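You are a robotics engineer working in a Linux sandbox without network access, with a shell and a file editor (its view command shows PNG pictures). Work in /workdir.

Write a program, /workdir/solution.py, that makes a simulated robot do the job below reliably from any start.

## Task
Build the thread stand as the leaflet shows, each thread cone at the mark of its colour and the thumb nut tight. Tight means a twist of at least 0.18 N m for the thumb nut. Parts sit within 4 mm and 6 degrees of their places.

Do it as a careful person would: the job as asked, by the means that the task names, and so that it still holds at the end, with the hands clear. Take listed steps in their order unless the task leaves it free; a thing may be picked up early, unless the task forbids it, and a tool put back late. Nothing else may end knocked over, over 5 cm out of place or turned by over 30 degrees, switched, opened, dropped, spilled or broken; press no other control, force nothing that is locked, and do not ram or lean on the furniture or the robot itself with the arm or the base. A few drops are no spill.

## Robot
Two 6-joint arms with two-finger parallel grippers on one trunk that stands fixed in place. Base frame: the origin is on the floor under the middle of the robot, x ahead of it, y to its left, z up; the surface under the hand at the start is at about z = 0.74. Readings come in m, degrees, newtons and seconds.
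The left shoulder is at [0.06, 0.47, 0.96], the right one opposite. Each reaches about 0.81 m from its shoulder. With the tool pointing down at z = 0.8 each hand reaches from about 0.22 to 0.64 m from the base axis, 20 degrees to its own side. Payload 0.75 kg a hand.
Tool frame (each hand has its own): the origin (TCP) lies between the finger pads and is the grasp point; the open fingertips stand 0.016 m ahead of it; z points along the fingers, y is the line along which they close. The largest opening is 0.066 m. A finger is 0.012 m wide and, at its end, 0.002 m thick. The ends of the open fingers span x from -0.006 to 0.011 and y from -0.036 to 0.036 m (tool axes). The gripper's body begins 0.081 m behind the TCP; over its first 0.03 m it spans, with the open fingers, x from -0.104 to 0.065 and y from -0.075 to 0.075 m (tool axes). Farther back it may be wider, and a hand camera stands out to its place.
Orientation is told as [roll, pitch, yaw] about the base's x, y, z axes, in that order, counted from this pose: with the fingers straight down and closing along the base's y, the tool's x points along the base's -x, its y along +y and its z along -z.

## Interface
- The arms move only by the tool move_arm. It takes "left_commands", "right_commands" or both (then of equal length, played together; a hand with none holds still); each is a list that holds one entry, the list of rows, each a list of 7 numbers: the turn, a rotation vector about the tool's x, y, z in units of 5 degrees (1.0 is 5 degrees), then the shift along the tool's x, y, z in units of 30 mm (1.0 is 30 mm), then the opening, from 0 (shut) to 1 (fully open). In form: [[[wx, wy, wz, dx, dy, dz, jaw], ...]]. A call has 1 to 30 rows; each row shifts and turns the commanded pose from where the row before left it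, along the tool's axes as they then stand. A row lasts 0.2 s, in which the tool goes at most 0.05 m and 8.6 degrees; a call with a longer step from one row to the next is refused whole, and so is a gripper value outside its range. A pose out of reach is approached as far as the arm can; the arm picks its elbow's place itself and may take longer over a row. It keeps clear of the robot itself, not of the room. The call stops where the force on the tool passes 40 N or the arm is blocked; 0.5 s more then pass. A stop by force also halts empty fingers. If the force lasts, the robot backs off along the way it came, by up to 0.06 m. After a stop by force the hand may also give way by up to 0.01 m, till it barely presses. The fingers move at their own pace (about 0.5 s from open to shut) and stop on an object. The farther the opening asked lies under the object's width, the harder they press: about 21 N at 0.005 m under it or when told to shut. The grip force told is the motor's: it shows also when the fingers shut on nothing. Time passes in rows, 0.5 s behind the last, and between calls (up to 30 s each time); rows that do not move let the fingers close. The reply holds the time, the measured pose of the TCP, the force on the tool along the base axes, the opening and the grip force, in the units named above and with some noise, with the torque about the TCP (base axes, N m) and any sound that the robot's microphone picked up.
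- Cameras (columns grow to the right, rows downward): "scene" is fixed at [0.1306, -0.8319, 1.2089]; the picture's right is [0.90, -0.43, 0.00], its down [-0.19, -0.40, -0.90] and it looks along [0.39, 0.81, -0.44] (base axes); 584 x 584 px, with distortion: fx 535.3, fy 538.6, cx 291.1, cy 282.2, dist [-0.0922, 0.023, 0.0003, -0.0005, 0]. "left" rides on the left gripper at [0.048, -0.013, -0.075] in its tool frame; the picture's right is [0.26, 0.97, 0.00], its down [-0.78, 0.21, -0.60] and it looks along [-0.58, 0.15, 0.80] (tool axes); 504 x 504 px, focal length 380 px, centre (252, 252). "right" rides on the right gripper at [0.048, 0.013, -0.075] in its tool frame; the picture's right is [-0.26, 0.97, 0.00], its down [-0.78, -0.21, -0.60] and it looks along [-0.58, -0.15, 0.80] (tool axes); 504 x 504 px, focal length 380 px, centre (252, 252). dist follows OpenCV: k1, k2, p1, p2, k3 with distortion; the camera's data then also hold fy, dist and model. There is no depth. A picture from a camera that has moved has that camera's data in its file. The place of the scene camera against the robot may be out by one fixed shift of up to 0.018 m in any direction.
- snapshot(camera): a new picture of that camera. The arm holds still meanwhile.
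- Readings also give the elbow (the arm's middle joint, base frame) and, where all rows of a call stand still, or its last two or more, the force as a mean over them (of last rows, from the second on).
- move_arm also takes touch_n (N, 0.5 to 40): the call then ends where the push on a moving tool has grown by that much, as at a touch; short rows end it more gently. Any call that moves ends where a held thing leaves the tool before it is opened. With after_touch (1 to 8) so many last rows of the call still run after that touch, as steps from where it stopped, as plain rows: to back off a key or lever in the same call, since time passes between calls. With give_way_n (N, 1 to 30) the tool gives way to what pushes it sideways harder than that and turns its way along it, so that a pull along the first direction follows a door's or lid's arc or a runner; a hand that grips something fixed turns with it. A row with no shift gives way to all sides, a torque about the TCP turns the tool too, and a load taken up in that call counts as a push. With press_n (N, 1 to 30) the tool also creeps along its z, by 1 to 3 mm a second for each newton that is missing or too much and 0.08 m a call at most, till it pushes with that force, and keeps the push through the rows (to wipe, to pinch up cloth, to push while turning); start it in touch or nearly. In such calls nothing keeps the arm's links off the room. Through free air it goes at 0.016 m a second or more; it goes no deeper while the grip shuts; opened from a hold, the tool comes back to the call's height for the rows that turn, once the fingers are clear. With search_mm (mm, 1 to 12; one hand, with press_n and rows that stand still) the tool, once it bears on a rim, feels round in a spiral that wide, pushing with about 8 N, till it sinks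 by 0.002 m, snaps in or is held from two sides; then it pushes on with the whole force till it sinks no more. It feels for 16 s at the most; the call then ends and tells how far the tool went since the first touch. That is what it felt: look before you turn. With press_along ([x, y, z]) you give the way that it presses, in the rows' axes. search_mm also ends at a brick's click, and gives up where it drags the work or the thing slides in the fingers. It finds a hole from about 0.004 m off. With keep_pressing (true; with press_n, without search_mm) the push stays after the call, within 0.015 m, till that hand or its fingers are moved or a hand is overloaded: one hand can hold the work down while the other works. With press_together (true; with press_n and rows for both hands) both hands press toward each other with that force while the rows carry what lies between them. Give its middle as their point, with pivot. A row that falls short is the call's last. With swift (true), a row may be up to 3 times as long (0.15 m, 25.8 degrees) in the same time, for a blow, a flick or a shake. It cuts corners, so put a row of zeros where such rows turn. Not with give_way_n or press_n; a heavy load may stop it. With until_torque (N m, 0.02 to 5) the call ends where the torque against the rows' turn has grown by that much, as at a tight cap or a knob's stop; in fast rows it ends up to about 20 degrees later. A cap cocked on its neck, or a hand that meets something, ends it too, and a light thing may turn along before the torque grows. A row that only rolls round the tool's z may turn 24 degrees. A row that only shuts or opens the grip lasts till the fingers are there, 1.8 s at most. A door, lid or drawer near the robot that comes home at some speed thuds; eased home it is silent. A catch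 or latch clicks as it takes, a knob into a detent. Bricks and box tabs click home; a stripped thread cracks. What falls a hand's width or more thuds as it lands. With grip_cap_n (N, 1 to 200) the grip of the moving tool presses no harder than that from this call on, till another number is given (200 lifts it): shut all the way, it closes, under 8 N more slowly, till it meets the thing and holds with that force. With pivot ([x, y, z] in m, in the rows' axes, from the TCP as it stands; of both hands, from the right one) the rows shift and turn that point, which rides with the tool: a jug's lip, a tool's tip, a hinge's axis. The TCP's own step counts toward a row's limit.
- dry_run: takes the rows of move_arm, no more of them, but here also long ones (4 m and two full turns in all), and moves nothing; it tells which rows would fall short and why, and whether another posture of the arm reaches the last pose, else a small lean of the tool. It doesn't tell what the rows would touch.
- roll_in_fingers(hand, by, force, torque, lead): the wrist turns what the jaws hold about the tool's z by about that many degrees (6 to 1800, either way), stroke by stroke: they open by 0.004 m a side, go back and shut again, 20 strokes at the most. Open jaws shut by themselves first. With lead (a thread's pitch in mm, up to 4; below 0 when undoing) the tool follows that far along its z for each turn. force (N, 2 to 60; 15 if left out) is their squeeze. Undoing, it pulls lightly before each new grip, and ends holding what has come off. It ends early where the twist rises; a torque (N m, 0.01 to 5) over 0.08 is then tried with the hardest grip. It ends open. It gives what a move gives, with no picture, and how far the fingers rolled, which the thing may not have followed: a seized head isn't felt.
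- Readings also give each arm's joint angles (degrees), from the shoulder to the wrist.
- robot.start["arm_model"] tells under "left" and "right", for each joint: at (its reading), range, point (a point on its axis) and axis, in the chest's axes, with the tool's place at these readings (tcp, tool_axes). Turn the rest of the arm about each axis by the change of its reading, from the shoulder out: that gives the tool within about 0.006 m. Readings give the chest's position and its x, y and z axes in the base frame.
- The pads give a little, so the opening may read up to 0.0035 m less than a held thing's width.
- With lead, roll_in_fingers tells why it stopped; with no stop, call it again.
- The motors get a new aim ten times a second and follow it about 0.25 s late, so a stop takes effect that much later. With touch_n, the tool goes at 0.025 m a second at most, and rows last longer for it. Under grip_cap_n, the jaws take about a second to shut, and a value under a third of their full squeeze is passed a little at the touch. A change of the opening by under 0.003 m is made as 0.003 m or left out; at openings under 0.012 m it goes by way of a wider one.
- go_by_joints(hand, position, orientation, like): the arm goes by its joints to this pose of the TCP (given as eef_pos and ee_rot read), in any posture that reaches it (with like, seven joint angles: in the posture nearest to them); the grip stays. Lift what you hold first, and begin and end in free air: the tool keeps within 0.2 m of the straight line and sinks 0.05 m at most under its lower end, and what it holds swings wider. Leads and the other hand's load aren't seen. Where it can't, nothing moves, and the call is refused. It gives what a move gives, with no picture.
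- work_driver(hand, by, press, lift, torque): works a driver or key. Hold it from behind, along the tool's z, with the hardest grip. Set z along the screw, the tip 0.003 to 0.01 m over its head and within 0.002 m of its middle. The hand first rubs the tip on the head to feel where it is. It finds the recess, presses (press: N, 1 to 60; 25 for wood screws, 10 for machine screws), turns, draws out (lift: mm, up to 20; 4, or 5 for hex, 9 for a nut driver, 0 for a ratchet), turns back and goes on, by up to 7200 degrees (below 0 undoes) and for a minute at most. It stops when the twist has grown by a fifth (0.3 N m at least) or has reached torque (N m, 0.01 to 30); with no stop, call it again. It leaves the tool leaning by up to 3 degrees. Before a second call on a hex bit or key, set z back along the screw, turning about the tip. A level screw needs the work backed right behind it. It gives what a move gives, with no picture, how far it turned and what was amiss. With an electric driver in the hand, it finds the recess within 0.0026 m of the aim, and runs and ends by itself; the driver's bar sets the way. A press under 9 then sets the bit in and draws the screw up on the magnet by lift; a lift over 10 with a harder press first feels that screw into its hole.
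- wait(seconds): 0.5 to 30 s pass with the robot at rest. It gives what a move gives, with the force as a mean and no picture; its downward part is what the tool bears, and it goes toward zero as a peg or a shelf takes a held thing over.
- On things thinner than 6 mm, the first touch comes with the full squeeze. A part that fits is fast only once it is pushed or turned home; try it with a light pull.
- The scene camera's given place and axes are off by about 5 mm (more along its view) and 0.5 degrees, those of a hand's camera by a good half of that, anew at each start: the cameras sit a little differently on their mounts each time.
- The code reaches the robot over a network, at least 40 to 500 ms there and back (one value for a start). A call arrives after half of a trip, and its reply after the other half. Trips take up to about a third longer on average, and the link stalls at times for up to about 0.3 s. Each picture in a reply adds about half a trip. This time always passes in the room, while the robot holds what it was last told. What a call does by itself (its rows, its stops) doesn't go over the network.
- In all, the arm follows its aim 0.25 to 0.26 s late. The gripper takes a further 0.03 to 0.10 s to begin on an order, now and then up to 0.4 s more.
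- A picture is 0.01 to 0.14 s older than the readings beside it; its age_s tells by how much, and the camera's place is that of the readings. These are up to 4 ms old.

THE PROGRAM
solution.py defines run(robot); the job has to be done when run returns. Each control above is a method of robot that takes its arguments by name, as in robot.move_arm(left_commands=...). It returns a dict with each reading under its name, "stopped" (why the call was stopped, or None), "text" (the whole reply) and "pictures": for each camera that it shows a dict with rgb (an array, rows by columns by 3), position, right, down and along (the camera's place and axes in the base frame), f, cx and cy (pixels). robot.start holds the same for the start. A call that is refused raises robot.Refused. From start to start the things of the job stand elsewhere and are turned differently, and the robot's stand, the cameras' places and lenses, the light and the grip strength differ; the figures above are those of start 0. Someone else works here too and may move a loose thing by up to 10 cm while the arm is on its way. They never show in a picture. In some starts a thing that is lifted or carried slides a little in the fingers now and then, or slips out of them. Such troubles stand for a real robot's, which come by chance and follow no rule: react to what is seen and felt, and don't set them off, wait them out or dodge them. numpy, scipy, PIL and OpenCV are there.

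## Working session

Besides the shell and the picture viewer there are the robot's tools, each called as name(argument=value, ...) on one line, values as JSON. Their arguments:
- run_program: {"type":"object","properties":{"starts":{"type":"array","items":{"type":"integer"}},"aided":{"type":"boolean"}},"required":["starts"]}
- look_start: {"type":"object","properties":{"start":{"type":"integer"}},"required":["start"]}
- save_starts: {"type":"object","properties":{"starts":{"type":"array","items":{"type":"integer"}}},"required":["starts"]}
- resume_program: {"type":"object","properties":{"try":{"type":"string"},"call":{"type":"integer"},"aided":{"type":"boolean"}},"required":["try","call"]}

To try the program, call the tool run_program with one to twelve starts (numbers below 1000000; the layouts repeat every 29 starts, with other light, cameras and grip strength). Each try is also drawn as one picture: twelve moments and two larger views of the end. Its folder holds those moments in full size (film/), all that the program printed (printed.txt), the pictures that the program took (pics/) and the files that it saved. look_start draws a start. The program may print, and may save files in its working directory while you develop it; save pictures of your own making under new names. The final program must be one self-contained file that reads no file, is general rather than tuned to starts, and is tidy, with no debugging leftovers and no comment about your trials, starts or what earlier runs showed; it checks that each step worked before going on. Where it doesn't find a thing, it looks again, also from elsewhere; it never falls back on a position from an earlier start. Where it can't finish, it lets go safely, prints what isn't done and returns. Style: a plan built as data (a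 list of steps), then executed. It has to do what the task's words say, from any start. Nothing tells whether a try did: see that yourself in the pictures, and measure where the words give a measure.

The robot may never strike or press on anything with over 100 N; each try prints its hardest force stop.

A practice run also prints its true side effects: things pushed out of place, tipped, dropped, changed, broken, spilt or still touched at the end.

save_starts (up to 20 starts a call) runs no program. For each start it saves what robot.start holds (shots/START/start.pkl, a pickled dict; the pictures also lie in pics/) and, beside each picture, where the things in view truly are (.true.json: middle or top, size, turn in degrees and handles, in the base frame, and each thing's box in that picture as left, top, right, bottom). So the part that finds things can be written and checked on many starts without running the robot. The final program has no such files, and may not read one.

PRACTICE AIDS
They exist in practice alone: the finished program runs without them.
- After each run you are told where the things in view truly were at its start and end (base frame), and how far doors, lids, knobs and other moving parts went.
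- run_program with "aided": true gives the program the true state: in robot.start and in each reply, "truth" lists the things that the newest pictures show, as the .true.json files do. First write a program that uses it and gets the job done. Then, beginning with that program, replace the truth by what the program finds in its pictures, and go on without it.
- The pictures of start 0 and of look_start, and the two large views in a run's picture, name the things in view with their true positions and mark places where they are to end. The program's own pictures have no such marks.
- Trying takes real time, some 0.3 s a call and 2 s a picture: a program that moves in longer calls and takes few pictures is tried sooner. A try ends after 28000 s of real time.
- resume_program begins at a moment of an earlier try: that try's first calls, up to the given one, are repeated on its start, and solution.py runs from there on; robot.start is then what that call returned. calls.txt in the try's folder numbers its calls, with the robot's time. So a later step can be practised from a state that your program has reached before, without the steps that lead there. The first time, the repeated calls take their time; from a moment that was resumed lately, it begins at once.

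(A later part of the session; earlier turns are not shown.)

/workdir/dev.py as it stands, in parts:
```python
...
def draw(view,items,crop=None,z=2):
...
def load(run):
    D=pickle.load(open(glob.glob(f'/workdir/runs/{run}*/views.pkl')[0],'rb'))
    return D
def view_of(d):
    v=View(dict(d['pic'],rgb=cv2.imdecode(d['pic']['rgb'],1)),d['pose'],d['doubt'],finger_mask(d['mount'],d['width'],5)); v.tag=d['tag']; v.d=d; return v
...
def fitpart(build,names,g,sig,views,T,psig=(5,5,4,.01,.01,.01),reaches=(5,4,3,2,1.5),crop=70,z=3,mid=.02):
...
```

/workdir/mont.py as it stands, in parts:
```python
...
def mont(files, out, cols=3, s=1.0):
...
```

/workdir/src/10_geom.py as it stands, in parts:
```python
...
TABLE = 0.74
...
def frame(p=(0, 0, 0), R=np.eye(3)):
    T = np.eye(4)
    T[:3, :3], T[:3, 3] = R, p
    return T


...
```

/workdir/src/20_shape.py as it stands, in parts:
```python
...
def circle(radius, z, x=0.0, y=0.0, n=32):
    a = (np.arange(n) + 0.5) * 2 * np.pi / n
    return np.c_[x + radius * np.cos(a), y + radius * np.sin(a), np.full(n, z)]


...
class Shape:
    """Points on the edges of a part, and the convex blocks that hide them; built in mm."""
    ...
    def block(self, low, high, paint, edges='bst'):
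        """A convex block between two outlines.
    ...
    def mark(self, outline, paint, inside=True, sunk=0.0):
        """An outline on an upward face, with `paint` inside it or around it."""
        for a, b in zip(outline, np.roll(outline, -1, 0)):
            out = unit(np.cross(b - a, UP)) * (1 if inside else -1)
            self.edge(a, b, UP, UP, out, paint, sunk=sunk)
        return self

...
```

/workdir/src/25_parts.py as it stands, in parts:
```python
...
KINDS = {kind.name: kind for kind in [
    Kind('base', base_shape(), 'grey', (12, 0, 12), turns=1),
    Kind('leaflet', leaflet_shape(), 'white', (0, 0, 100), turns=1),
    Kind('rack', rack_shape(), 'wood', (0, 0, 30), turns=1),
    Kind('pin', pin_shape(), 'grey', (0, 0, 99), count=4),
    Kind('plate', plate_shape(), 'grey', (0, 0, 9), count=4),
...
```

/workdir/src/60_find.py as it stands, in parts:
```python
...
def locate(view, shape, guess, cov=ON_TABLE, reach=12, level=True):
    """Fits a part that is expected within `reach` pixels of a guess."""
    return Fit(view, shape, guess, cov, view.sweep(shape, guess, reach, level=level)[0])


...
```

```bash
cd /workdir; cat src/45_arm.py src/50_world.py src/60_find.py; cat dev.py rec.py e10.py
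```

```text
# ------------------------------------------------------------------ moving an arm

class Trouble(Exception):
    """A step did not work; it may be tried again."""


class Arm:
    """One arm, moved in true (calibrated) terms, with its sag and friction allowed for."""

    def __init__(self, robot, hand, calibration):
        self.robot, self.hand, self.calibration = robot, hand, calibration
        self.jaw, self.held, self.in_hand = 1.0, None, None
        self.home = joints_for(hand, tool_pose([0.3, 0.45 * SIDE[hand], 1.05], 0, 0))
        self.read(robot.start)
        self.aim, self.bias = self.motors, np.zeros(6)

    def read(self, reply):
        self.reply, self.width = reply, reply[self.hand + '_width']
        self.motors = joints_for(self.hand, read_pose(reply, self.hand))

    @property
    def pose(self):
        return self.calibration.tool(self.hand, self.motors)

    @property
    def q(self):
        return joints_for(self.hand, self.pose)

    def balls(self, width=None):
        """The gripper and what it holds, as balls in the tool's frame."""
        balls = body_balls(max(self.width, self.jaw * FULL_OPENING) if width is None or self.held else width)
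        return np.r_[balls, carry_balls(self.in_hand, self.held.kind.shape.balls())] if self.held else balls

    def to_motors(self, q):
        return self.calibration.motors(self.hand, forward(self.hand, q)[0])

    def aims(self, path, wrench=np.zeros(6)):
        """Motor aims that take the true joints along a path, pushing with `wrench` at the TCP."""
        aims, reached, lead = [], self.motors, np.zeros(6)
        for q, load in zip(path, np.broadcast_to(wrench, (len(path), 6))):
            q = self.to_motors(q)
            moving = abs(q - reached) > 0.05 * DEG
            lead = np.where(moving, PLAY * np.sign(q - reached), lead)
            reached = np.where(moving, q, reached)
            torques = jacobian(self.hand, q).T @ load - weight_torques(self.hand, q)
            aims.append(reached + lead + self.bias + torques / STIFFNESS)
        return aims

    def rows(self, aims, splits=None):
        """The rows of move_arm for a list of aims, and the aim that each row ends at."""
        rows, ends, at = [], [], self.aim
        for aim in aims:
            T0 = forward(self.hand, at)[0]
            step = gap(T0, forward(self.hand, aim)[0])
            n = splits or int(max(norm(step[:3]) / 0.04, norm(step[3:]) / (7 * DEG))) + 1
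            for k in range(1, n + 1):
                ends.append(at + (aim - at) * k / n)
                T1 = forward(self.hand, ends[-1])[0]
                d, T0 = inv(T0) @ T1, T1
                rows.append(np.r_[turn_of(d[:3, :3]) / (5 * DEG), d[:3, 3] / 0.03, self.jaw].tolist())
            at = aim
        return rows, ends

    def take(self, reply, aim):
        """Takes in the reply to a call that should have ended at `aim`."""
        self.read(reply)
        if reply['stopped']:
            self.aim = self.motors.copy()
            raise Trouble(f"the {self.hand} arm was stopped: {reply['stopped']}")
        self.aim = aim

    def send(self, aims):
        rows, ends = self.rows(aims)
        for i in range(0, len(rows), 30):
            reply = self.robot.move_arm(**{self.hand + '_commands': [rows[i:i + 30]]})
            self.take(reply, ends[i:i + 30][-1])

    def follow(self, path, free=True, wrench=np.zeros(6)):
        """Goes along a path of true joint angles. In free air it learns from what it falls short."""
        goal = self.to_motors(path[-1])
        asked = abs(goal - self.motors) > 0.05 * DEG
        self.send(self.aims(path, wrench))
        if free:
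            self.bias = np.clip(self.bias + 0.6 * asked * (goal - self.motors), -1.5 * DEG, 1.5 * DEG)

    def go_home_by_joints(self):
        """From any posture to the home pose; this also tells exactly what is commanded."""
        T = forward(self.hand, self.home)[0]
        like = np.insert(self.home / DEG * ([-1, 1, 1, -1, 1, -1] if self.hand == 'left' else 1), 2, 0)
        reply = self.robot.go_by_joints(hand=self.hand, position=T[:3, 3].tolist(),
                                        orientation=[0.0, 0.0, 0.0], like=like.tolist())
        self.take(reply, self.home)

    def straight(self, goal, step, start=None):
        """Joint angles along a straight line of the tool."""
        start = self.pose if start is None else start
        move = gap(start, goal)
        n = int(max(norm(move[:3]) / step, norm(move[3:]) / (4 * DEG))) + 1
        poses = [nudged(start, move * k / n) for k in range(1, n + 1)]
        if max(norm(wrist_of(self.hand, T)) for T in poses) > REACH + 6 * MM:
            raise Trouble(f'out of the {self.hand} arm\'s reach')
        return [joints_for(self.hand, T) for T in poses]

    def line(self, goal, step=10 * MM, **options):
        self.follow(self.straight(goal, step), **options)

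    def settle(self, goal, point=(0, 0, 0), within=0.9 * MM, height=1.5 * MM, lean=0.8 * DEG, tries=10):
        """Brings a point that rides with the tool to its place, in the end by the wrist alone."""
        for _ in range(tries):
            pose = self.pose
            shift = lever(pose[:3, :3] @ point)
            miss = np.r_[carry(goal, point) - carry(pose, point), gap(pose, goal)[3:]]
            if norm(miss[:2]) < within and abs(miss[2]) < height and norm(miss[3:]) < lean:
                break
            weights = 1 / np.r_[within / 5, within / 5, height / 2, [lean / 2] * 3]
            J = weights[:, None] * (shift @ jacobian(self.hand, self.q))
            ease = np.diag((np.array([0.1, 0.12, 0.12, 0.6, 0.6, 1.0]) * DEG) ** -2.0)
            if norm(miss[:3]) > 3 * MM or abs(miss[2]) > height or norm(miss[3:]) > lean:
                ease = ease / 100
            self.follow([self.q + np.linalg.solve(J.T @ J + ease, J.T @ (weights * miss))])
        return norm((carry(goal, point) - carry(self.pose, point))[:2])

    def grip(self, width, rows=3, **options):
        self.jaw = float(np.clip(width / FULL_OPENING, 0, 1))
        still = [[0.0] * 6 + [self.jaw]] * rows
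        self.take(self.robot.move_arm(**{self.hand + '_commands': [still]}, **options), self.aim)

    def look(self):
        picture = self.robot.snapshot(camera=self.hand)['pictures'][self.hand]
        axes = Rotation.from_matrix(np.transpose([picture[k] for k in ('right', 'down', 'along')]))
        tool = frame(picture['position'], axes.as_matrix()) @ inv(camera_mount(self.hand))
        self.motors = joints_for(self.hand, tool)
        blind = finger_mask(self.calibration.mount(self.hand), self.width, 5)
        view = View(picture, self.calibration.camera(self.hand, self.motors)[0],
                    self.calibration.doubt(self.hand, self.motors), blind)
        view.picture = picture
        return view


# ------------------------------------------------------------------ the table, and ways through it

@dataclass(eq=False)
class Thing:
    kind: Kind
    pose: np.ndarray
    state: str = 'loose'     # 'loose', 'racked', 'held', 'mounted' or 'scenery'

    @property
    def place(self):
        return self.pose[:3, 3]

    def solids(self):
        return self.kind.shape.solids_at(self.pose)


class World:
    """What stands where, and collision-free ways for the arms."""

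    def __init__(self):
        self.things, self.table = [], None

    def all(self, name, *states):
        return [t for t in self.things if t.kind.name == name and (not states or t.state in states)]

    def one(self, name):
        return self.all(name)[0]

    def solids(self, skip=()):
        solids = [box((-1, -1, 0), (1.5, 1, TABLE - 1.2 * MM)), box((-0.5, -0.8, 0), (0.195, 0.8, 0.825))]
        if self.table is None:
            return solids + [box((0, -1, 0), (1, 1, 0.89)), box((0.52, -0.25, 0), (1, 0.36, 1.02)),
                             box((0, 0.59, 0), (1, 1, 2)), box((0.72, -1, 0), (1, 1, 2))]
        (_, _), (back, left) = self.table
        solids += [box((back, -1, 0), (2, 1, 2)), box((-1, left, 0), (2, 2, 2))]
        return solids + [s for t in self.things if t.state != 'held' and t not in skip for s in t.solids()]

    def on_table(self, points, margin=0.0):
        least, most = self.table
        return ((points[..., :2] > least + margin) & (points[..., :2] < most - margin)).all(-1)

    def room(self, hand, path, balls, skip=()):
        """The least clearance of the arm at each point of a path."""
        every = np.concatenate([arm_balls(hand, q, balls) for q in path])
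        return clearance(every, self.solids(skip)).reshape(len(path), -1).min(1)

    def route(self, arm, goal):
        """A path from where the arm is to the joint angles `goal`, slow where room is scarce."""
        hand, balls, start = arm.hand, arm.balls(), arm.q
        ends = [forward(hand, q)[0] for q in (start, goal)]

        def rise(T, height):
            """The way straight up from T, drawing in where the reach runs out."""
            way = []
            for dz in np.arange(height - T[2, 3], 0.004, -0.02)[::-1]:
                up = raised(T, dz)
                w = wrist_of(hand, up)
                up[:2, 3] -= unit(w[:2]) * max(0, norm(w[:2]) - np.sqrt(REACH ** 2 - w[2] ** 2))
                way.append(joints_for(hand, up))
            return way

        lowest, best = min(T[2, 3] for T in ends), None
        for height, via in [(h, []) for h in (0, lowest + 0.03, 0.9, 0.94, 0.98, 1.02, 1.06, 1.11, 1.16)] + \
                           [(h, [arm.home]) for h in (1.0, 1.06, 1.14)]:
            corners = [start, *rise(ends[0], height), *via, *rise(ends[1], height)[::-1], goal]
            path = [a + (b - a) * t for a, b in zip(corners, corners[1:])
                    for t in np.linspace(0, 1, int(abs(b - a) @ JOINT_LEVERS / 0.012) + 2)[1:]]
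            path = [start] + path
            room = self.room(hand, path, balls)
            way = np.r_[0, np.cumsum(abs(np.diff(path, axis=0)) @ JOINT_LEVERS)]
            need = np.minimum(0.02, np.minimum(room[0] - MM + 0.04 * way, room[-1] - MM + 0.04 * (way[-1] - way)))
            spare = (room - need).min() - (min(q[4] for q in path) < 9 * DEG)
            if best is None or spare > best[0] and room.min() >= best[1].min() - MM:
                best = spare, room, way, path
            if spare >= 0:
                break
        spare, room, way, path = best
        if spare < -0.5 or room.min() < min(0, room[0], room[-1]) - 2 * MM:
            raise Trouble(f'no free way for the {hand} arm')
        rows = np.r_[0, np.cumsum(np.diff(way) / np.clip(room[1:], 0.012, 0.05))]
        ticks = np.linspace(0, rows[-1], int(rows[-1]) + 2)[1:]
        return list(np.transpose([np.interp(ticks, rows, joint) for joint in np.transpose(path)])) + [goal]

    def go(self, arm, pose):
        arm.follow(self.route(arm, joints_for(arm.hand, pose)))

    def go_home(self, arm):
        if abs(arm.q - arm.home).max() > 5 * DEG:
            arm.follow(self.route(arm, arm.home))

    def screens(self, skip=()):
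        return [(t.kind.shape, t.pose) for t in self.things if t not in skip]

    def viewpoints(self, arm, target, distance, rng, steep=65 * DEG, skip=(), count=150):
        """Free poses of the tool from which its camera sees a point, the most fitting first."""
        hand, mount, found = arm.hand, camera_mount(arm.hand), []
        for _ in range(count):
            swing, tilt = rng.uniform(-60, 60) * DEG, rng.uniform(-30, 45) * DEG
            far = distance * rng.uniform(0.9, 1.5)
            T = tool_pose(target, bearing(hand, target) + swing, tilt)
            sight = T[:3, :3] @ mount[:3, :3] @ unit(np.array([0, -0.27, 1]))
            T[:3, 3] -= T[:3, :3] @ mount[:3, 3] + sight * far
            q = reachable(hand, T)
            if q is not None:
                cost = 2 * abs(np.arcsin(-sight[2]) - steep) + 2 * far / distance + 0.3 * abs(swing)
                found.append((cost + rng.uniform(0, 0.5), T, q))
        balls = arm.balls(FULL_OPENING)
        for _, T, q in sorted(found, key=lambda item: item[0]):
            eye = (T @ mount)[:3, 3]
            if self.room(hand, [q], balls)[0] > 0.015 and not any(
                    shape.hides(carry(inv(pose), eye), carry(inv(pose), target[None]))[0]
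                    for shape, pose in self.screens(skip)):
                yield T


# ------------------------------------------------------------------ finding things

ON_TABLE = spread(10, 1.0, 0.3, 8)


def locate(view, shape, guess, cov=ON_TABLE, reach=12, level=True):
    """Fits a part that is expected within `reach` pixels of a guess."""
    return Fit(view, shape, guess, cov, view.sweep(shape, guess, reach, level=level)[0])


def fit_base(view, guess, reach=40):
    """Fits the base in a picture whose camera may still be off by some degrees."""
    shape, eye, axis, best = KINDS['base'].shape, view.pose[:3, 3], view.pose[:3, 2], None
    for depth, roll in [(d, r) for d in (0, -0.012, 0.012) for r in (0, -3, 3)]:
        start = nudged(frame(eye), np.r_[axis * depth, axis * roll * DEG]) @ frame(-eye) @ guess
        start = view.sweep(shape, start, reach, 2, level=False)[0]
        fit = Fit(view, shape, guess, spread(30, 1, 0.1, 8), start, (8, 6, 5, 4, 3, 2, 1.5, 1.2, 1.2))
        if best is None or fit.support > best.support:
            best = fit
        if best.support > 0.82:
            break
    return best


def search_base(view):
    shape = KINDS['base'].shape
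    grid = np.array([(x, y, TABLE) for x in np.arange(0.28, 0.7, 0.06) for y in np.arange(-0.2, 0.33, 0.06)])
    grid = grid[view.shows(grid + 12 * MM * UP, 30)]
    found = [view.sweep(shape, frame(p, rot_z(yaw * DEG)), 40, 2.5) for p in grid for yaw in range(-15, 16, 6)]
    found = [item for item in found if view.outline(shape, item[0])[4].sum() > 120]
    fits = [fit_base(view, pose, 12) for pose, _ in sorted(found, key=lambda item: -item[1])[:4]]
    return max(fits, key=lambda fit: fit.support, default=None)


def table_outline(views):
    """The corners of the rectangle in which the pictures show wood."""
    xs, ys = np.arange(0.1, 1.0, 0.004), np.arange(-0.75, 0.85, 0.004)
    grid = np.stack([*np.meshgrid(xs, ys, indexing='ij'), np.full((len(xs), len(ys)), TABLE)], -1).reshape(-1, 3)
    votes, seen = np.zeros(len(grid)), np.zeros(len(grid))
    for view in views:
        shown = view.shows(grid) & (unit(view.pose[:3, 3] - grid)[:, 2] > 0.4)
        votes += shown * (sample(view.paint('wood') * ramp(view.light, -0.75, -0.5), view.project(grid)) - 0.45)
        seen += shown
    wood = (votes / np.maximum(seen, 1)).reshape(len(xs), len(ys))

    def best_run(values, profile):
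        total = np.cumsum(profile)
        end = np.argmax(total - np.minimum.accumulate(total))
        return values[np.argmin(total[:end + 1])] + 0.002, values[end] + 0.002

    front, back = best_run(xs, wood[:, (abs(ys) > 0.2) & (abs(ys) < 0.5)].sum(1))
    right, left = best_run(ys, wood[(xs > front) & (xs < back)].sum(0) + 0.1 * (abs(ys) < 0.3) * len(xs))
    return np.array([front, right]), np.array([back, left])

import glob,pickle,json,sys,time
for f in sorted(glob.glob('/workdir/src/*.py')): exec(compile(open(f).read(),f,'exec'))
from mont import mont
np.set_printoptions(precision=3,suppress=True,linewidth=200)
def campose(p): 
    U,_,V=np.linalg.svd(np.array([p['right'],p['down'],p['along']]).T); return frame(p['position'],U@V)
def draw(view,items,crop=None,z=2):
    im=cv2.resize(view.rgb[...,::-1].clip(0,255).astype('uint8'),None,fx=z,fy=z,interpolation=cv2.INTER_CUBIC)
    for k,(sh,T) in enumerate(items):
        for u in view.outline(sh,T)[1]:
            cv2.circle(im,tuple(np.int32(((u+.5)*z-.5)*8)),5,[(0,255,0),(255,0,255),(0,255,255),(255,255,0)][k%4],-1,cv2.LINE_AA,3)
    if crop:
        c=np.int32(view.project(np.array(crop[0]))*z); r=crop[1]*z; c=np.clip(c,r,im.shape[0]-r)
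        im=im[c[1]-r:c[1]+r,c[0]-r:c[0]+r]
    return im[::-1,::-1].copy() if not view.dist.any() else im
def shots(log):
    out=[]
    for t,r in pickle.load(open(log,'rb')):
        if 'left_eef_pos' in r: last=r
        if t.startswith('snap'):
            h=t.split()[1]; out.append((h,last,r['pictures'][h],r.get('truth')))
    return out
def refine(build,g,obs,sig,iters=4,cov=spread(5,5,3,3),reach=2.0,names=None):
    """obs: list of [view,pose]; refines shape parameters g (mm) with prior sig"""
    g=np.array(g,float); g0=g.copy(); sig=np.maximum(np.broadcast_to(sig,g.shape),1e-4); G=[o[1] for o in obs]
    for it in range(iters):
        sh=build(g); D=[]
        for i in range(len(g)):
            for e in (1e-3,-1e-3):
                s2=build(g+e*np.eye(len(g))[i])
                if len(s2.data)==len(sh.data): break
            D.append((s2.data[:,:3]-sh.data[:,:3])/e)
        D=np.array(D); H=np.diag(1/sig**2); b=(g0-g)/sig**2; sup=[]
        for o,gs in zip(obs,G):
            v=o[0]; f=Fit(v,sh,gs,cov,o[1],(reach+1,reach,1.5)); o[1]=T=f.pose; sup.append(f.support)
            idx=sh.seen_from(carry(inv(T),v.pose[:3,3])); idx=idx[v.shows(carry(T,sh.data[idx,:3]))]
            P,uv,n,pa,w=v.outline(sh,T); off,wo=v.edges(uv,n,pa,reach)
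            gr=np.stack([((v.project(P+1e-5*e)-uv)*n).sum(1)/1e-5 for e in np.eye(3)],1)
            J=np.c_[gr,np.cross(P-T[:3,3],gr)]; K=((D[:,idx]@T[:3,:3].T)*gr).sum(2).T
            w=w*wo**2/(1+(off/(reach*.6))**2)**2
            sft=lever(gs[:3,3]-v.pose[:3,3]); pr=inv(cov+sft@v.doubt@sft.T)
            A=inv(J.T@(J*w[:,None])+pr); C=K.T@(J*w[:,None])
            H+=K.T@(K*w[:,None])-C@A@C.T; b+=K.T@(w*off)-C@A@(J.T@(w*off)+pr@gap(T,gs))
        g=g+np.linalg.solve(H,b)
    sd=np.sqrt(np.diag(inv(H)))
    print('support %.2f'%np.mean(sup),' '.join('%s=%.2f(%.2f)'%(n,a,b) for n,a,b in zip(names.split(',') if names else range(99),g,sd)))
    return g
def plot(series,xl,yl,w=440,h=300,title='',line=False):
    im=np.full((h,w,3),255,np.uint8); f=lambda x,y:(int((x-xl[0])/(xl[1]-xl[0])*(w-1)),int((yl[1]-y)/(yl[1]-yl[0])*(h-1)))
    st=10**np.floor(np.log10((yl[1]-yl[0])/2.5)); st*=5 if (yl[1]-yl[0])/st>14 else 1
    for y in np.arange(np.ceil(yl[0]/st)*st,yl[1],st): cv2.line(im,f(xl[0],y),f(xl[1],y),(215,)*3); cv2.putText(im,'%g'%round(y,3),f(xl[0],y),0,.35,(90,)*3)
    cv2.line(im,f(0,yl[0]),f(0,yl[1]),(215,)*3); cv2.putText(im,title,(40,14),0,.5,(0,0,0))
    for k,(x,y) in enumerate(series):
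        c=[(0,0,220),(220,0,0),(0,150,0),(0,150,220),(200,0,200),(0,0,0)][k%6]; P=[f(a,b) for a,b in zip(x,y)]
        for p in P: cv2.circle(im,p,2,c,-1)
        if line: cv2.polylines(im,[np.int32(P)],False,c,1)
    return im
def load(run):
    D=pickle.load(open(glob.glob(f'/workdir/runs/{run}*/views.pkl')[0],'rb'))
    return D
def view_of(d):
    v=View(dict(d['pic'],rgb=cv2.imdecode(d['pic']['rgb'],1)),d['pose'],d['doubt'],finger_mask(d['mount'],d['width'],5)); v.tag=d['tag']; v.d=d; return v
def tri(obs):
    A=np.zeros((3,3)); b=np.zeros(3)
    for v,uv in obs: r=v.ray(uv); M=np.eye(3)-np.outer(r,r); A+=M; b+=M@v.pose[:3,3]
    p=np.linalg.solve(A,b); return (p-[0,0,TABLE])/MM,round(max(norm(v.project(p)-uv) for v,uv in obs),1)
import copy
def moved(s,T):
    s=copy.deepcopy(s); R=T[:3,:3]; s.data[:,:3]=carry(T,s.data[:,:3])
    for i in (3,6,9,12): s.data[:,i:i+3]=s.data[:,i:i+3]@R.T
    s.blocks=[(f@R.T,o+(f@R.T)@T[:3,3]) for f,o in s.blocks]; return s
def fitpart(build,names,g,sig,views,T,psig=(5,5,4,.01,.01,.01),reaches=(5,4,3,2,1.5),crop=70,z=3,mid=.02):
    n=len(g); G=np.r_[g,np.zeros(6)]; U=[MM]*3+[DEG]*3
    b=lambda G:moved(build(G[:n]),nudged(frame(R=T[:3,:3]),G[n:]*U))
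    for v in views: v.doubt=spread(.3,.3,.05,.05)
    import io,contextlib
    for r in reaches:
        with contextlib.redirect_stdout(io.StringIO()) as o: G=refine(b,G,[[v,frame(T[:3,3])] for v in views],np.r_[np.broadcast_to(sig,n),psig],2,spread(.01,.01,.001,.001),r,names+',x,y,z,lx,ly,yaw')
    print(o.getvalue(),end=''); P=nudged(T,G[n:]*U)
    return [draw(v,[(build(G[:n]),P)],(carry(P,[0,0,mid]),crop),z) for v in views]

import pickle,time,traceback
np.set_printoptions(precision=3,suppress=True,linewidth=200)
VIEWS=[]; TAG=['']; LOGF=open('dev.txt','w')
def log(*a): print(*a,file=LOGF,flush=True)
_look=Arm.look
def _rec(self):
    v=_look(self); VIEWS.append(dict(tag=TAG[0],hand=self.hand,pic=dict(v.picture,rgb=cv2.imencode('.png',v.picture['rgb'])[1]),pose=v.pose,doubt=v.doubt,width=self.width,mount=self.calibration.mount(self.hand),tool=self.pose,motors=self.motors)); v.n=len(VIEWS)-1; return v
Arm.look=_rec
def dump(**k): pickle.dump(dict(views=VIEWS,**k),open('views.pkl','wb'))
def calibrate(world,arms,cal,rng):
    for h,a in arms.items():
        done=0
        for k in range(14):
            if done==7: break
            B=cal.base() if cal.sightings else frame([.47,.07,TABLE])
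            C=[T for y in (-.06,0,.06) for T,_ in zip(world.viewpoints(a,carry(B,[-.02,y,.02]),.26,rng,rng.uniform(35,85)*DEG),range(15 if cal.sightings else 1))]
            T=max(C,key=lambda T:np.linalg.slogdet(cal.doubt(h,joints_for(h,T))+4*cal.SCATTER)[1]) if cal.sightings else C[1]
            world.go(a,T); TAG[0]='cal'; v=a.look(); cal.add_fingers(h,v.picture); t0=time.time()
            f=fit_base(v,cal.base(),55) if cal.sightings else None
            if f is None or f.support<.75: f=search_base(v)
            log(h,k,len(C),f and (round(f.support,2),round(f.count),gap(B,f.pose)/[MM,MM,MM,DEG,DEG,DEG]),len(cal.x),'lag',gap(T,a.pose)[:3]/MM,round(time.time()-t0,1))
            if f and f.support>.75: cal.add(h,a.motors,f); done+=1
        log(cal.x[cal.SPAN[h]]/([DEG]*6+[MM]*3+[DEG]*2+[MM]*3+[DEG]*3),cal.base()[:2,3]); world.go_home(a)
def run(robot):
    cal=Calibration(); arms={h:Arm(robot,h,cal) for h in SIDE}; rng=np.random.default_rng(0); world=World()
    TR=robot.start['truth']
    try:
      for a in arms.values(): a.go_home_by_joints()
      calibrate(world,arms,cal,rng); V=[]
      for h,a in arms.items():
        for x,y in ((.3,.42),(.3,.12),(.52,.25),(.68,.3),(.6,.48)):
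            T=next(world.viewpoints(a,np.array([x,y*SIDE[h]+.04,TABLE]),.33,rng,70*DEG),None)
            if T is None: log('no view',x,y); continue
            world.go(a,T); TAG[0]='survey'; V.append(a.look())
        world.go_home(a)
      TAG[0]='scene'; sc=robot.snapshot(camera='scene'); TR=sc['truth']
      world.table=table_outline(V); log(world.table); B=cal.base()
      for t in TR:
        n=t['name'].replace('thread stand ','').replace('spool ','').replace('cone holder','holder').replace('thread ','')
        world.things.append(Thing(KINDS[n],frame([*t['centre'][:2],t['foot_top_z'][0]],rot_z((t['yaw']+90)*DEG))))
      world.things.append(Thing(KINDS['leaflet'],frame([B[0,3]+.085,B[1,3]-.02,TABLE],rot_y(LEAFLET_LEAN))))
      sol=world.solids; world.solids=lambda skip=(): sol(skip)+[box((0,.15,0),(1,1,.855)),box((.4,-1,0),(1,-.1,.885))]
      a=arms['left']
      for tag,t,d in (('holder',min(world.all('holder'),key=lambda t:t.place[0]).place+[0,0,.02],.19),('cone',world.one('red cone').place+[0,0,.06],.18),('guide',B[:3,3]-[.15,0,0],.22)):
        for steep in (75,50,35,55):
            T=next(world.viewpoints(a,t,d,rng,steep*DEG,world.things[:-1]),None); world.go(a,T); TAG[0]=tag; a.look()
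      world.go_home(a)
    except Exception: log(traceback.format_exc())
    dump(truth=TR,cal=cal.__dict__,scene=sc['pictures']['scene'])
```

```bash
cd /workdir; cat mont.py; cat t10.py | head -40; cat > t13.py <<'E'
from dev import *
for s in (0,13):
    D=load('013_start%d'%s)
    V=[view_of(d) for d in D['views'] if d['tag'] in('holder','cone','guide')]
    mont([draw(v,[],z=1) for v in V],'v/a%d.png'%s,4) if False else None
    ims=[draw(v,[],z=1) for v in V]
    rows=[np.hstack(ims[i:i+4]) for i in range(0,12,4)]
    cv2.imwrite('v/a%d.png'%s,np.vstack(rows))
E
python t13.py
```

```text
import sys, cv2, numpy as np
def mont(files, out, cols=3, s=1.0):
    ims=[cv2.imread(f) if isinstance(f,str) else f for f in files]
    h=max(i.shape[0] for i in ims); w=max(i.shape[1] for i in ims)
    rows=(len(ims)+cols-1)//cols
    M=np.zeros((rows*h,cols*w,3),np.uint8)
    for k,i in enumerate(ims):
        M[k//cols*h:k//cols*h+i.shape[0],k%cols*w:k%cols*w+i.shape[1]]=i
    if s!=1: M=cv2.resize(M,None,fx=s,fy=s,interpolation=cv2.INTER_CUBIC if s>1 else cv2.INTER_AREA)
    cv2.imwrite(out,M)
if __name__=='__main__':
    mont(sys.argv[4:],sys.argv[1],int(sys.argv[2]),float(sys.argv[3]))
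from dev import *
D=load('012'); V=[view_of(d) for d in D['views'] if d['tag']!='cal']
def lower(g):
    w,sw,z0,z1,a,b,d=g; s=Shape(1.5)
    s.block(oblong(w,w,26),oblong(w,w,z0),'any','s').block(oblong(sw,sw,z0),oblong(sw,sw,z1),'black')
    return s.mark(oblong(a,a,z1),'black',False).mark(oblong(b,b,z1-d),'black',sunk=d)
def upper(g):
    w,cw,z0,z1,z2,z3,r=g; s=Shape(1.5)
    s.block(oblong(w,w,26),oblong(w,w,z0),'any','s').block(oblong(cw,cw,z0),oblong(cw,cw,z1),'black').block(oblong(w,w,z1),oblong(w,w,z2),'any','bsT')
    return s.block(circle(r,z2,n=16),circle(r,z3,n=16),'any','st')
def nut(g):
    r,z0,z1,h=g; return Shape(1.5).block(circle(r,z0),circle(r,z1),'black','bsT').mark(circle(h,z1+1,n=16),'black',False)
def plate(g):
    r,z0,z1,rt,zt,h,hi,d=g; return Shape(2).block(circle(r,z0),circle(r,z1),'black','bsT').mark(circle(rt,zt),'grey').mark(circle(h,zt,n=16),'grey',False)
def rack(g):
    w,y0,y1,t,rp,ru,rl,yu,yl,sp=g; s=Shape(2).block(oblong(w,y1-y0,0,0,(y0+y1)/2),oblong(w,y1-y0,t,0,(y0+y1)/2),'wood','t')
    for y,r in [(-sp*i,rp) for i in range(4)]+[(yu,ru),(yl,rl)]: s.mark(circle(r,t,0,y,16),'wood',False)
    return s
M=V[5:9]
ims=fitpart(lower,'w,sw,z0,z1,a,b,d',[16,21,100,135,16,12,2],[1,1,4,.01,1,1,.5],M,frame([.498,-.360,.7435]),(5,5,4,2,2,5),(8,6,4,3,2,1.5),mid=.11)[:2]
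ims+=fitpart(upper,'w,cw,z0,z1,z2,z3,r',[12,20,94,98,119,132,3],[1,2,4,4,4,4,.5],M,frame([.498,-.315,.7435]),(5,5,.01,2,2,5),(8,6,4,3,2,1.5),mid=.11)[:2]
ims+=fitpart(nut,'r,z0,z1,h',[15,6,16,3],[2,3,3,1],[V[i] for i in (2,5,8,9)],frame([.437,-.399,.7375]),(5,5,.01,.01,.01,.01),mid=.01)[-1:]
ims+=fitpart(plate,'r,z0,z1,rt,zt,h,hi,d',[28,1,7,25,9,6.5,4.5,2],[1,1,1,1,.01,1,1,1],V[:3],frame([.311,-.415,.738]),reaches=(12,8,5,3,2,1.5),mid=0)[-1:]
ims+=fitpart(rack,'w,y0,y1,t,rp,ru,rl,yu,yl,sp',[42,-213,18,30,5,9,12,-145,-190,35],[3,5,3,.01,1,1,1,2,2,.3],V[3:9],frame([.498,-.170,.7375]),(5,5,4,.01,.01,2),crop=210,z=1)[1:3]
mont(ims,'v/a.png',4,1)
print(np.sqrt(np.diag(D['views'][-3]['doubt']))/[MM,MM,MM,DEG,DEG,DEG])
```

View /workdir/v/a0.png

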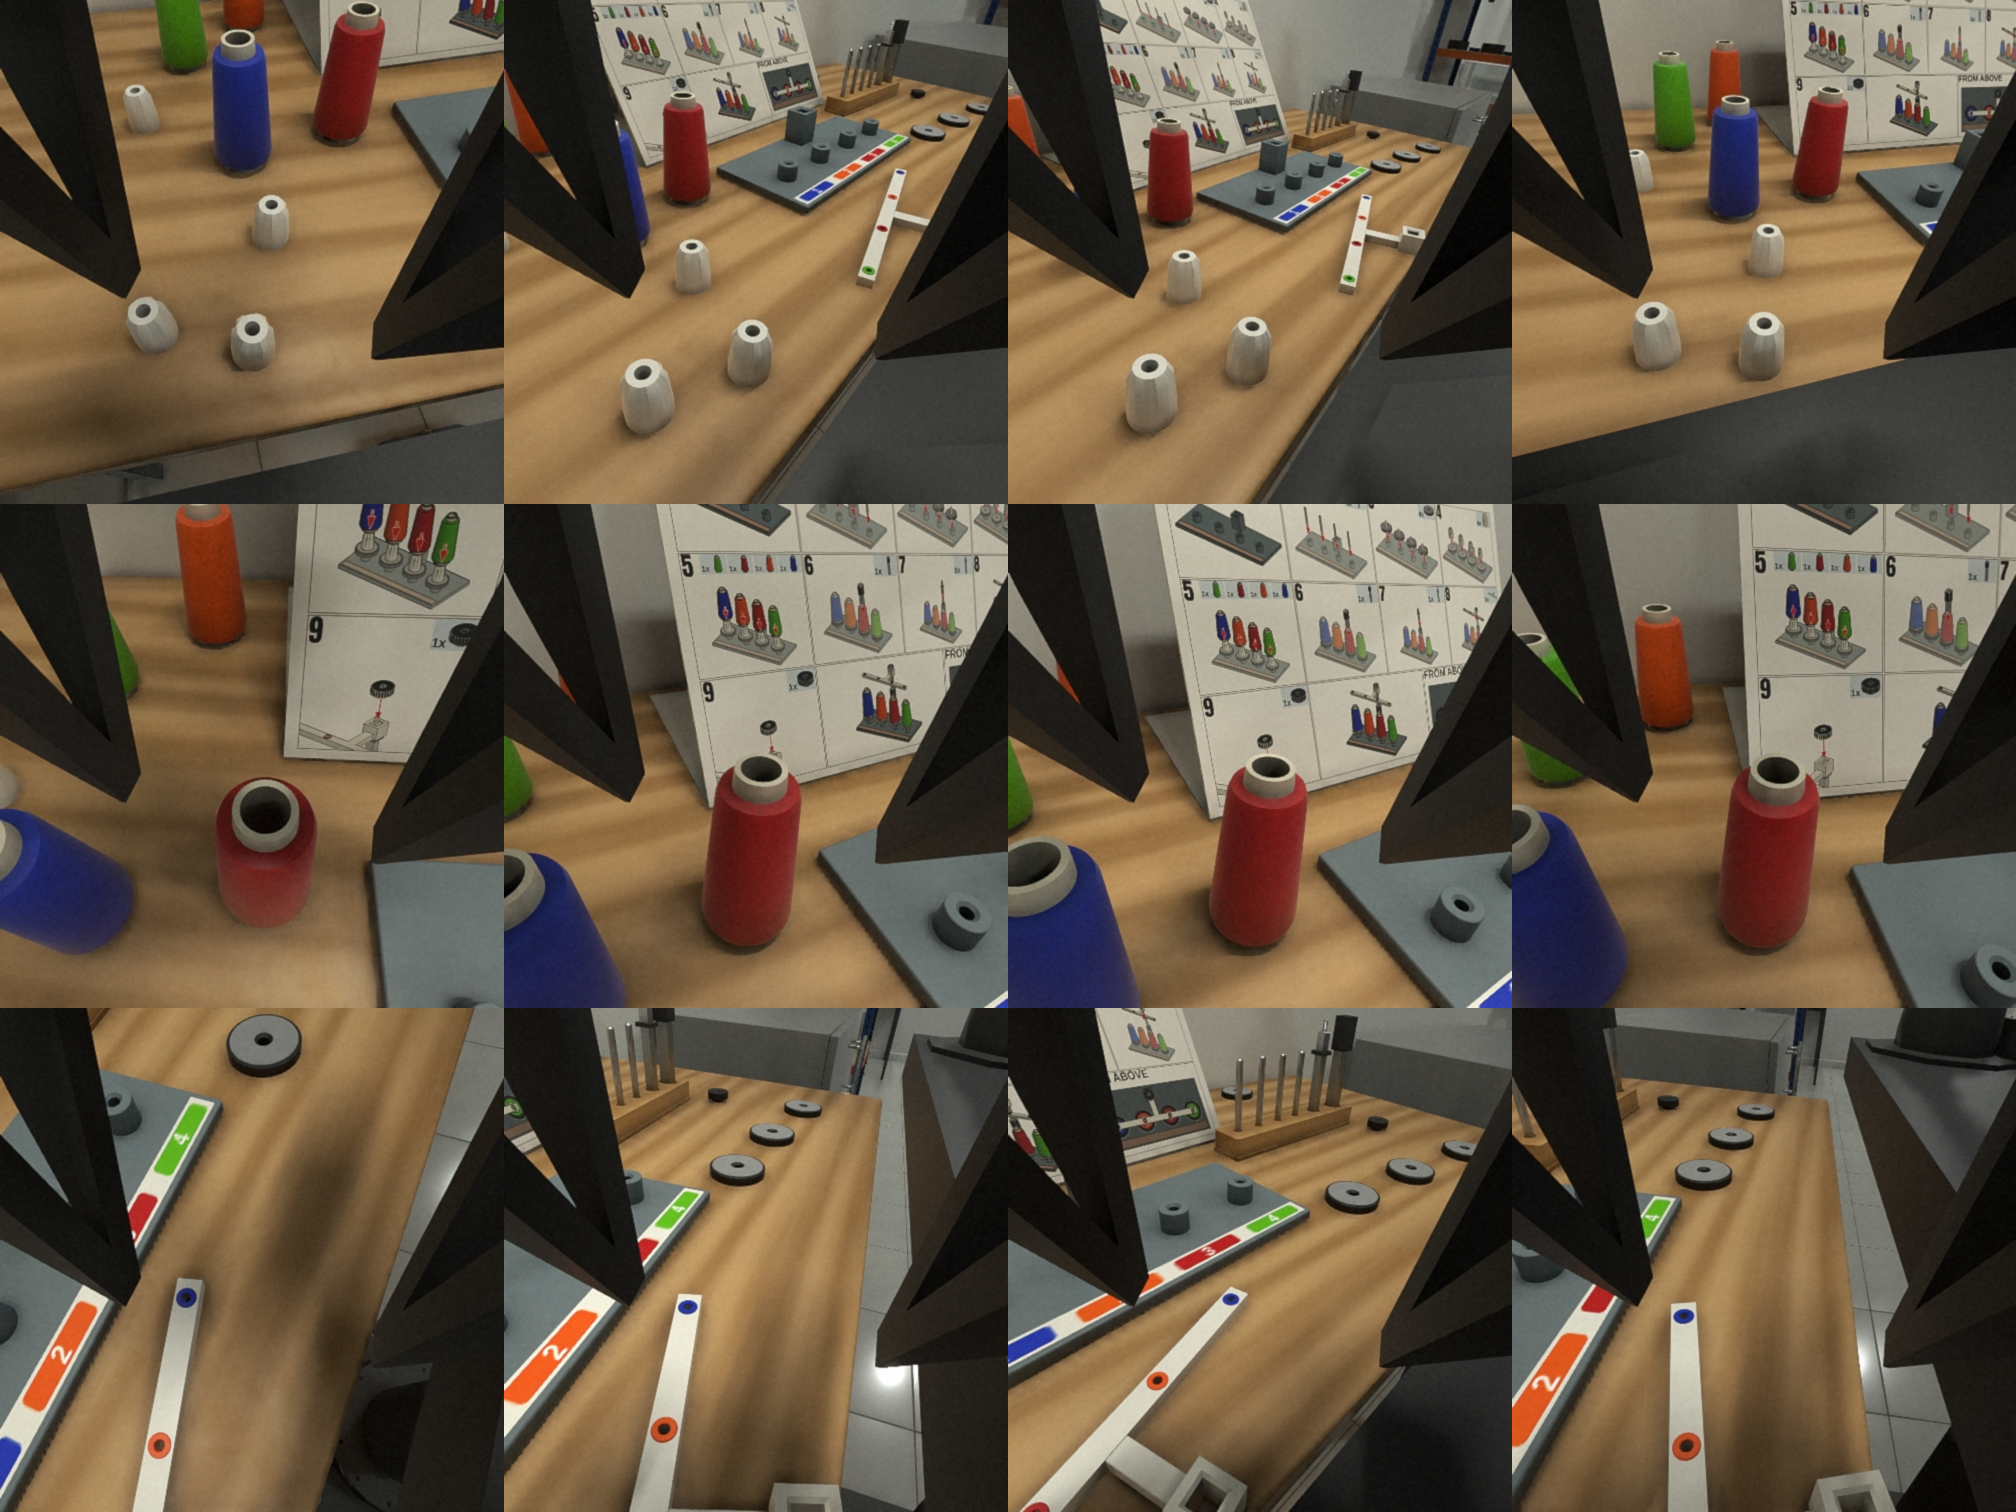

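```bash
cd /workdir; cat > t13.py <<'E'
from dev import *
def holder(g):
    r0,r1,z1,r2,z2,h=g
    s=Shape().block(circle(r0,0),circle(r1,z1),'white','bs')
    return s.block(circle(r1,z1),circle(r2,z2),'white','st').mark(circle(h,z2,n=16),'white',False)
def cone(g):
    rb,z0,r0,z1,r1,z2,r2,z3,rt,z4,ri=g
    s=Shape(2).block(circle(rb,0),circle(rb-1,z0),'any','b')
    s.block(circle(r0-2,z0),circle(r0,z1),'red','bs').block(circle(r0,z1),circle(r1,z2),'red','sT').block(circle(r1,z2),circle(r2,z3),'red','T')
    return s.block(circle(rt,z3),circle(rt-.3,z4),'white','bst').mark(circle(ri,z4),'white',False)
ims=[]
for s in (0,13,20,27):
    D=load('013_start%d'%s)
    if s==0:
        for t in D['truth']: print(t['name'],t['centre'],t['size'],t['foot_top_z'])
    V=[view_of(d) for d in D['views'] if d['tag']=='holder']
    t=min([t for t in D['truth'] if 'holder' in t['name']],key=lambda t:t['centre'][0])
    T=frame([*t['centre'][:2],TABLE]); T=locate(V[0],KINDS['holder'].shape,T,reach=25).pose
    ims+=fitpart(holder,'r0,r1,z1,r2,z2,h',[12,14,14,9.5,38,5],[2,2,4,2,.01,1],V,T,(5,5,4,.01,.01,.01),crop=50,z=4)[:2]
    V=[view_of(d) for d in D['views'] if d['tag']=='cone']
    t=[t for t in D['truth'] if 'red' in t['name']][0]
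    T=frame([*t['centre'][:2],TABLE]); T=locate(V[1],KINDS['red cone'].shape,T,reach=25).pose
    ims+=fitpart(cone,'rb,z0,r0,z1,r1,z2,r2,z3,rt,z4,ri',[19,5,25,10,19,95,15,99,12,110,9],[2,3,2,3,2,3,2,3,2,.01,2],V,T,(5,5,4,.01,.01,.01),crop=125,z=2,mid=.055)[:2]
mont(ims[:8],'v/a.png',4,1)
E
python t13.py
```

```text
thread stand base [0.404, 0.038, 0.768] [0.3, 0.136, 0.056] [0.74, 0.796]
spool pin [0.5, -0.165, 0.796] [0.008, 0.008, 0.1] [0.746, 0.846]
spool plate [0.313, -0.411, 0.744] [0.056, 0.056, 0.009] [0.74, 0.749]
cone holder [0.342, 0.342, 0.759] [0.029, 0.027, 0.038] [0.74, 0.778]
blue thread cone [0.432, 0.348, 0.795] [0.052, 0.049, 0.11] [0.74, 0.85]
spool pin [0.5, -0.2, 0.796] [0.008, 0.008, 0.1] [0.746, 0.846]
spool plate [0.336, -0.177, 0.744] [0.056, 0.056, 0.009] [0.74, 0.749]
cone holder [0.276, 0.436, 0.759] [0.029, 0.027, 0.038] [0.74, 0.778]
spool pin [0.5, -0.235, 0.796] [0.008, 0.008, 0.1] [0.746, 0.846]
spool plate [0.328, -0.287, 0.744] [0.056, 0.056, 0.009] [0.74, 0.749]
red thread cone [0.452, 0.25, 0.795] [0.052, 0.049, 0.11] [0.74, 0.85]
spool pin [0.5, -0.27, 0.796] [0.008, 0.008, 0.1] [0.746, 0.846]
spool plate [0.687, -0.333, 0.744] [0.056, 0.056, 0.009] [0.74, 0.749]
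cone holder [0.252, 0.374, 0.759] [0.029, 0.027, 0.038] [0.74, 0.778]
green thread cone [0.6, 0.385, 0.795] [0.052, 0.049, 0.11] [0.74, 0.85]
lower mast [0.5, -0.355, 0.813] [0.021, 0.021, 0.135] [0.746, 0.881]
support 0.81 r0=14.50(0.25) r1=13.83(0.34) z1=21.64(1.87) r2=9.10(0.09) z2=38.00(0.01) h=4.52(0.11) x=-0.78(0.37) y=0.34(0.33) z=0.55(0.60) lx=0.00(0.01) ly=-0.00(0.01) yaw=0.00(0.01)
support 0.68 rb=19.00(2.00) z0=7.68(2.82) r0=27.03(0.51) z1=11.24(2.94) r1=18.16(0.17) z2=99.54(0.35) r2=15.00(2.00) z3=100.44(0.25) rt=11.95(0.07) z4=110.00(0.01) ri=8.83(0.06) x=0.80(0.42) y=-0.16(0.24) z=-0.59(0.45) lx=-0.00(0.01) ly=0.00(0.01) yaw=-0.00(0.01)
support 0.92 r0=14.62(0.15) r1=13.74(0.30) z1=22.97(1.73) r2=9.12(0.09) z2=38.00(0.01) h=4.63(0.10) x=0.24(0.47) y=0.46(0.23) z=-0.45(0.74) lx=0.00(0.01) ly=-0.00(0.01) yaw=-0.00(0.01)
support 0.72 rb=19.00(2.00) z0=7.01(2.75) r0=26.76(0.53) z1=10.80(2.93) r1=18.08(0.14) z2=99.89(0.34) r2=15.00(2.00) z3=100.27(0.27) rt=11.97(0.06) z4=110.00(0.01) ri=8.93(0.05) x=0.22(0.29) y=0.06(0.20) z=0.03(0.38) lx=-0.00(0.01) ly=0.00(0.01) yaw=-0.00(0.01)
support 0.93 r0=14.63(0.16) r1=13.83(0.29) z1=23.20(1.85) r2=9.15(0.09) z2=38.00(0.01) h=4.50(0.10) x=-0.26(0.46) y=0.35(0.20) z=-0.19(0.68) lx=-0.00(0.01) ly=0.00(0.01) yaw=0.00(0.01)
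support 0.80 rb=18.91(2.00) z0=7.35(2.71) r0=26.55(0.42) z1=10.79(2.91) r1=18.90(0.17) z2=98.02(0.40) r2=15.00(2.00) z3=100.50(0.23) rt=11.97(0.06) z4=110.00(0.01) ri=8.80(0.06) x=0.62(0.30) y=-0.01(0.20) z=-0.53(0.34) lx=0.00(0.01) ly=0.00(0.01) yaw=0.00(0.01)
support 0.87 r0=11.49(1.25) r1=16.50(0.52) z1=9.42(1.81) r2=9.11(0.06) z2=38.00(0.01) h=4.64(0.07) x=-0.29(0.23) y=0.12(0.22) z=0.36(0.46) lx=0.00(0.01) ly=0.00(0.01) yaw=-0.00(0.01)
support 0.73 rb=17.72(0.51) z0=8.87(1.08) r0=26.97(0.51) z1=11.81(2.63) r1=18.21(0.15) z2=99.57(0.38) r2=15.00(2.00) z3=100.52(0.22) rt=11.98(0.06) z4=110.00(0.01) ri=8.89(0.06) x=-0.68(0.28) y=0.31(0.23) z=0.47(0.36) lx=-0.00(0.01) ly=0.00(0.01) yaw=-0.00(0.01)
```

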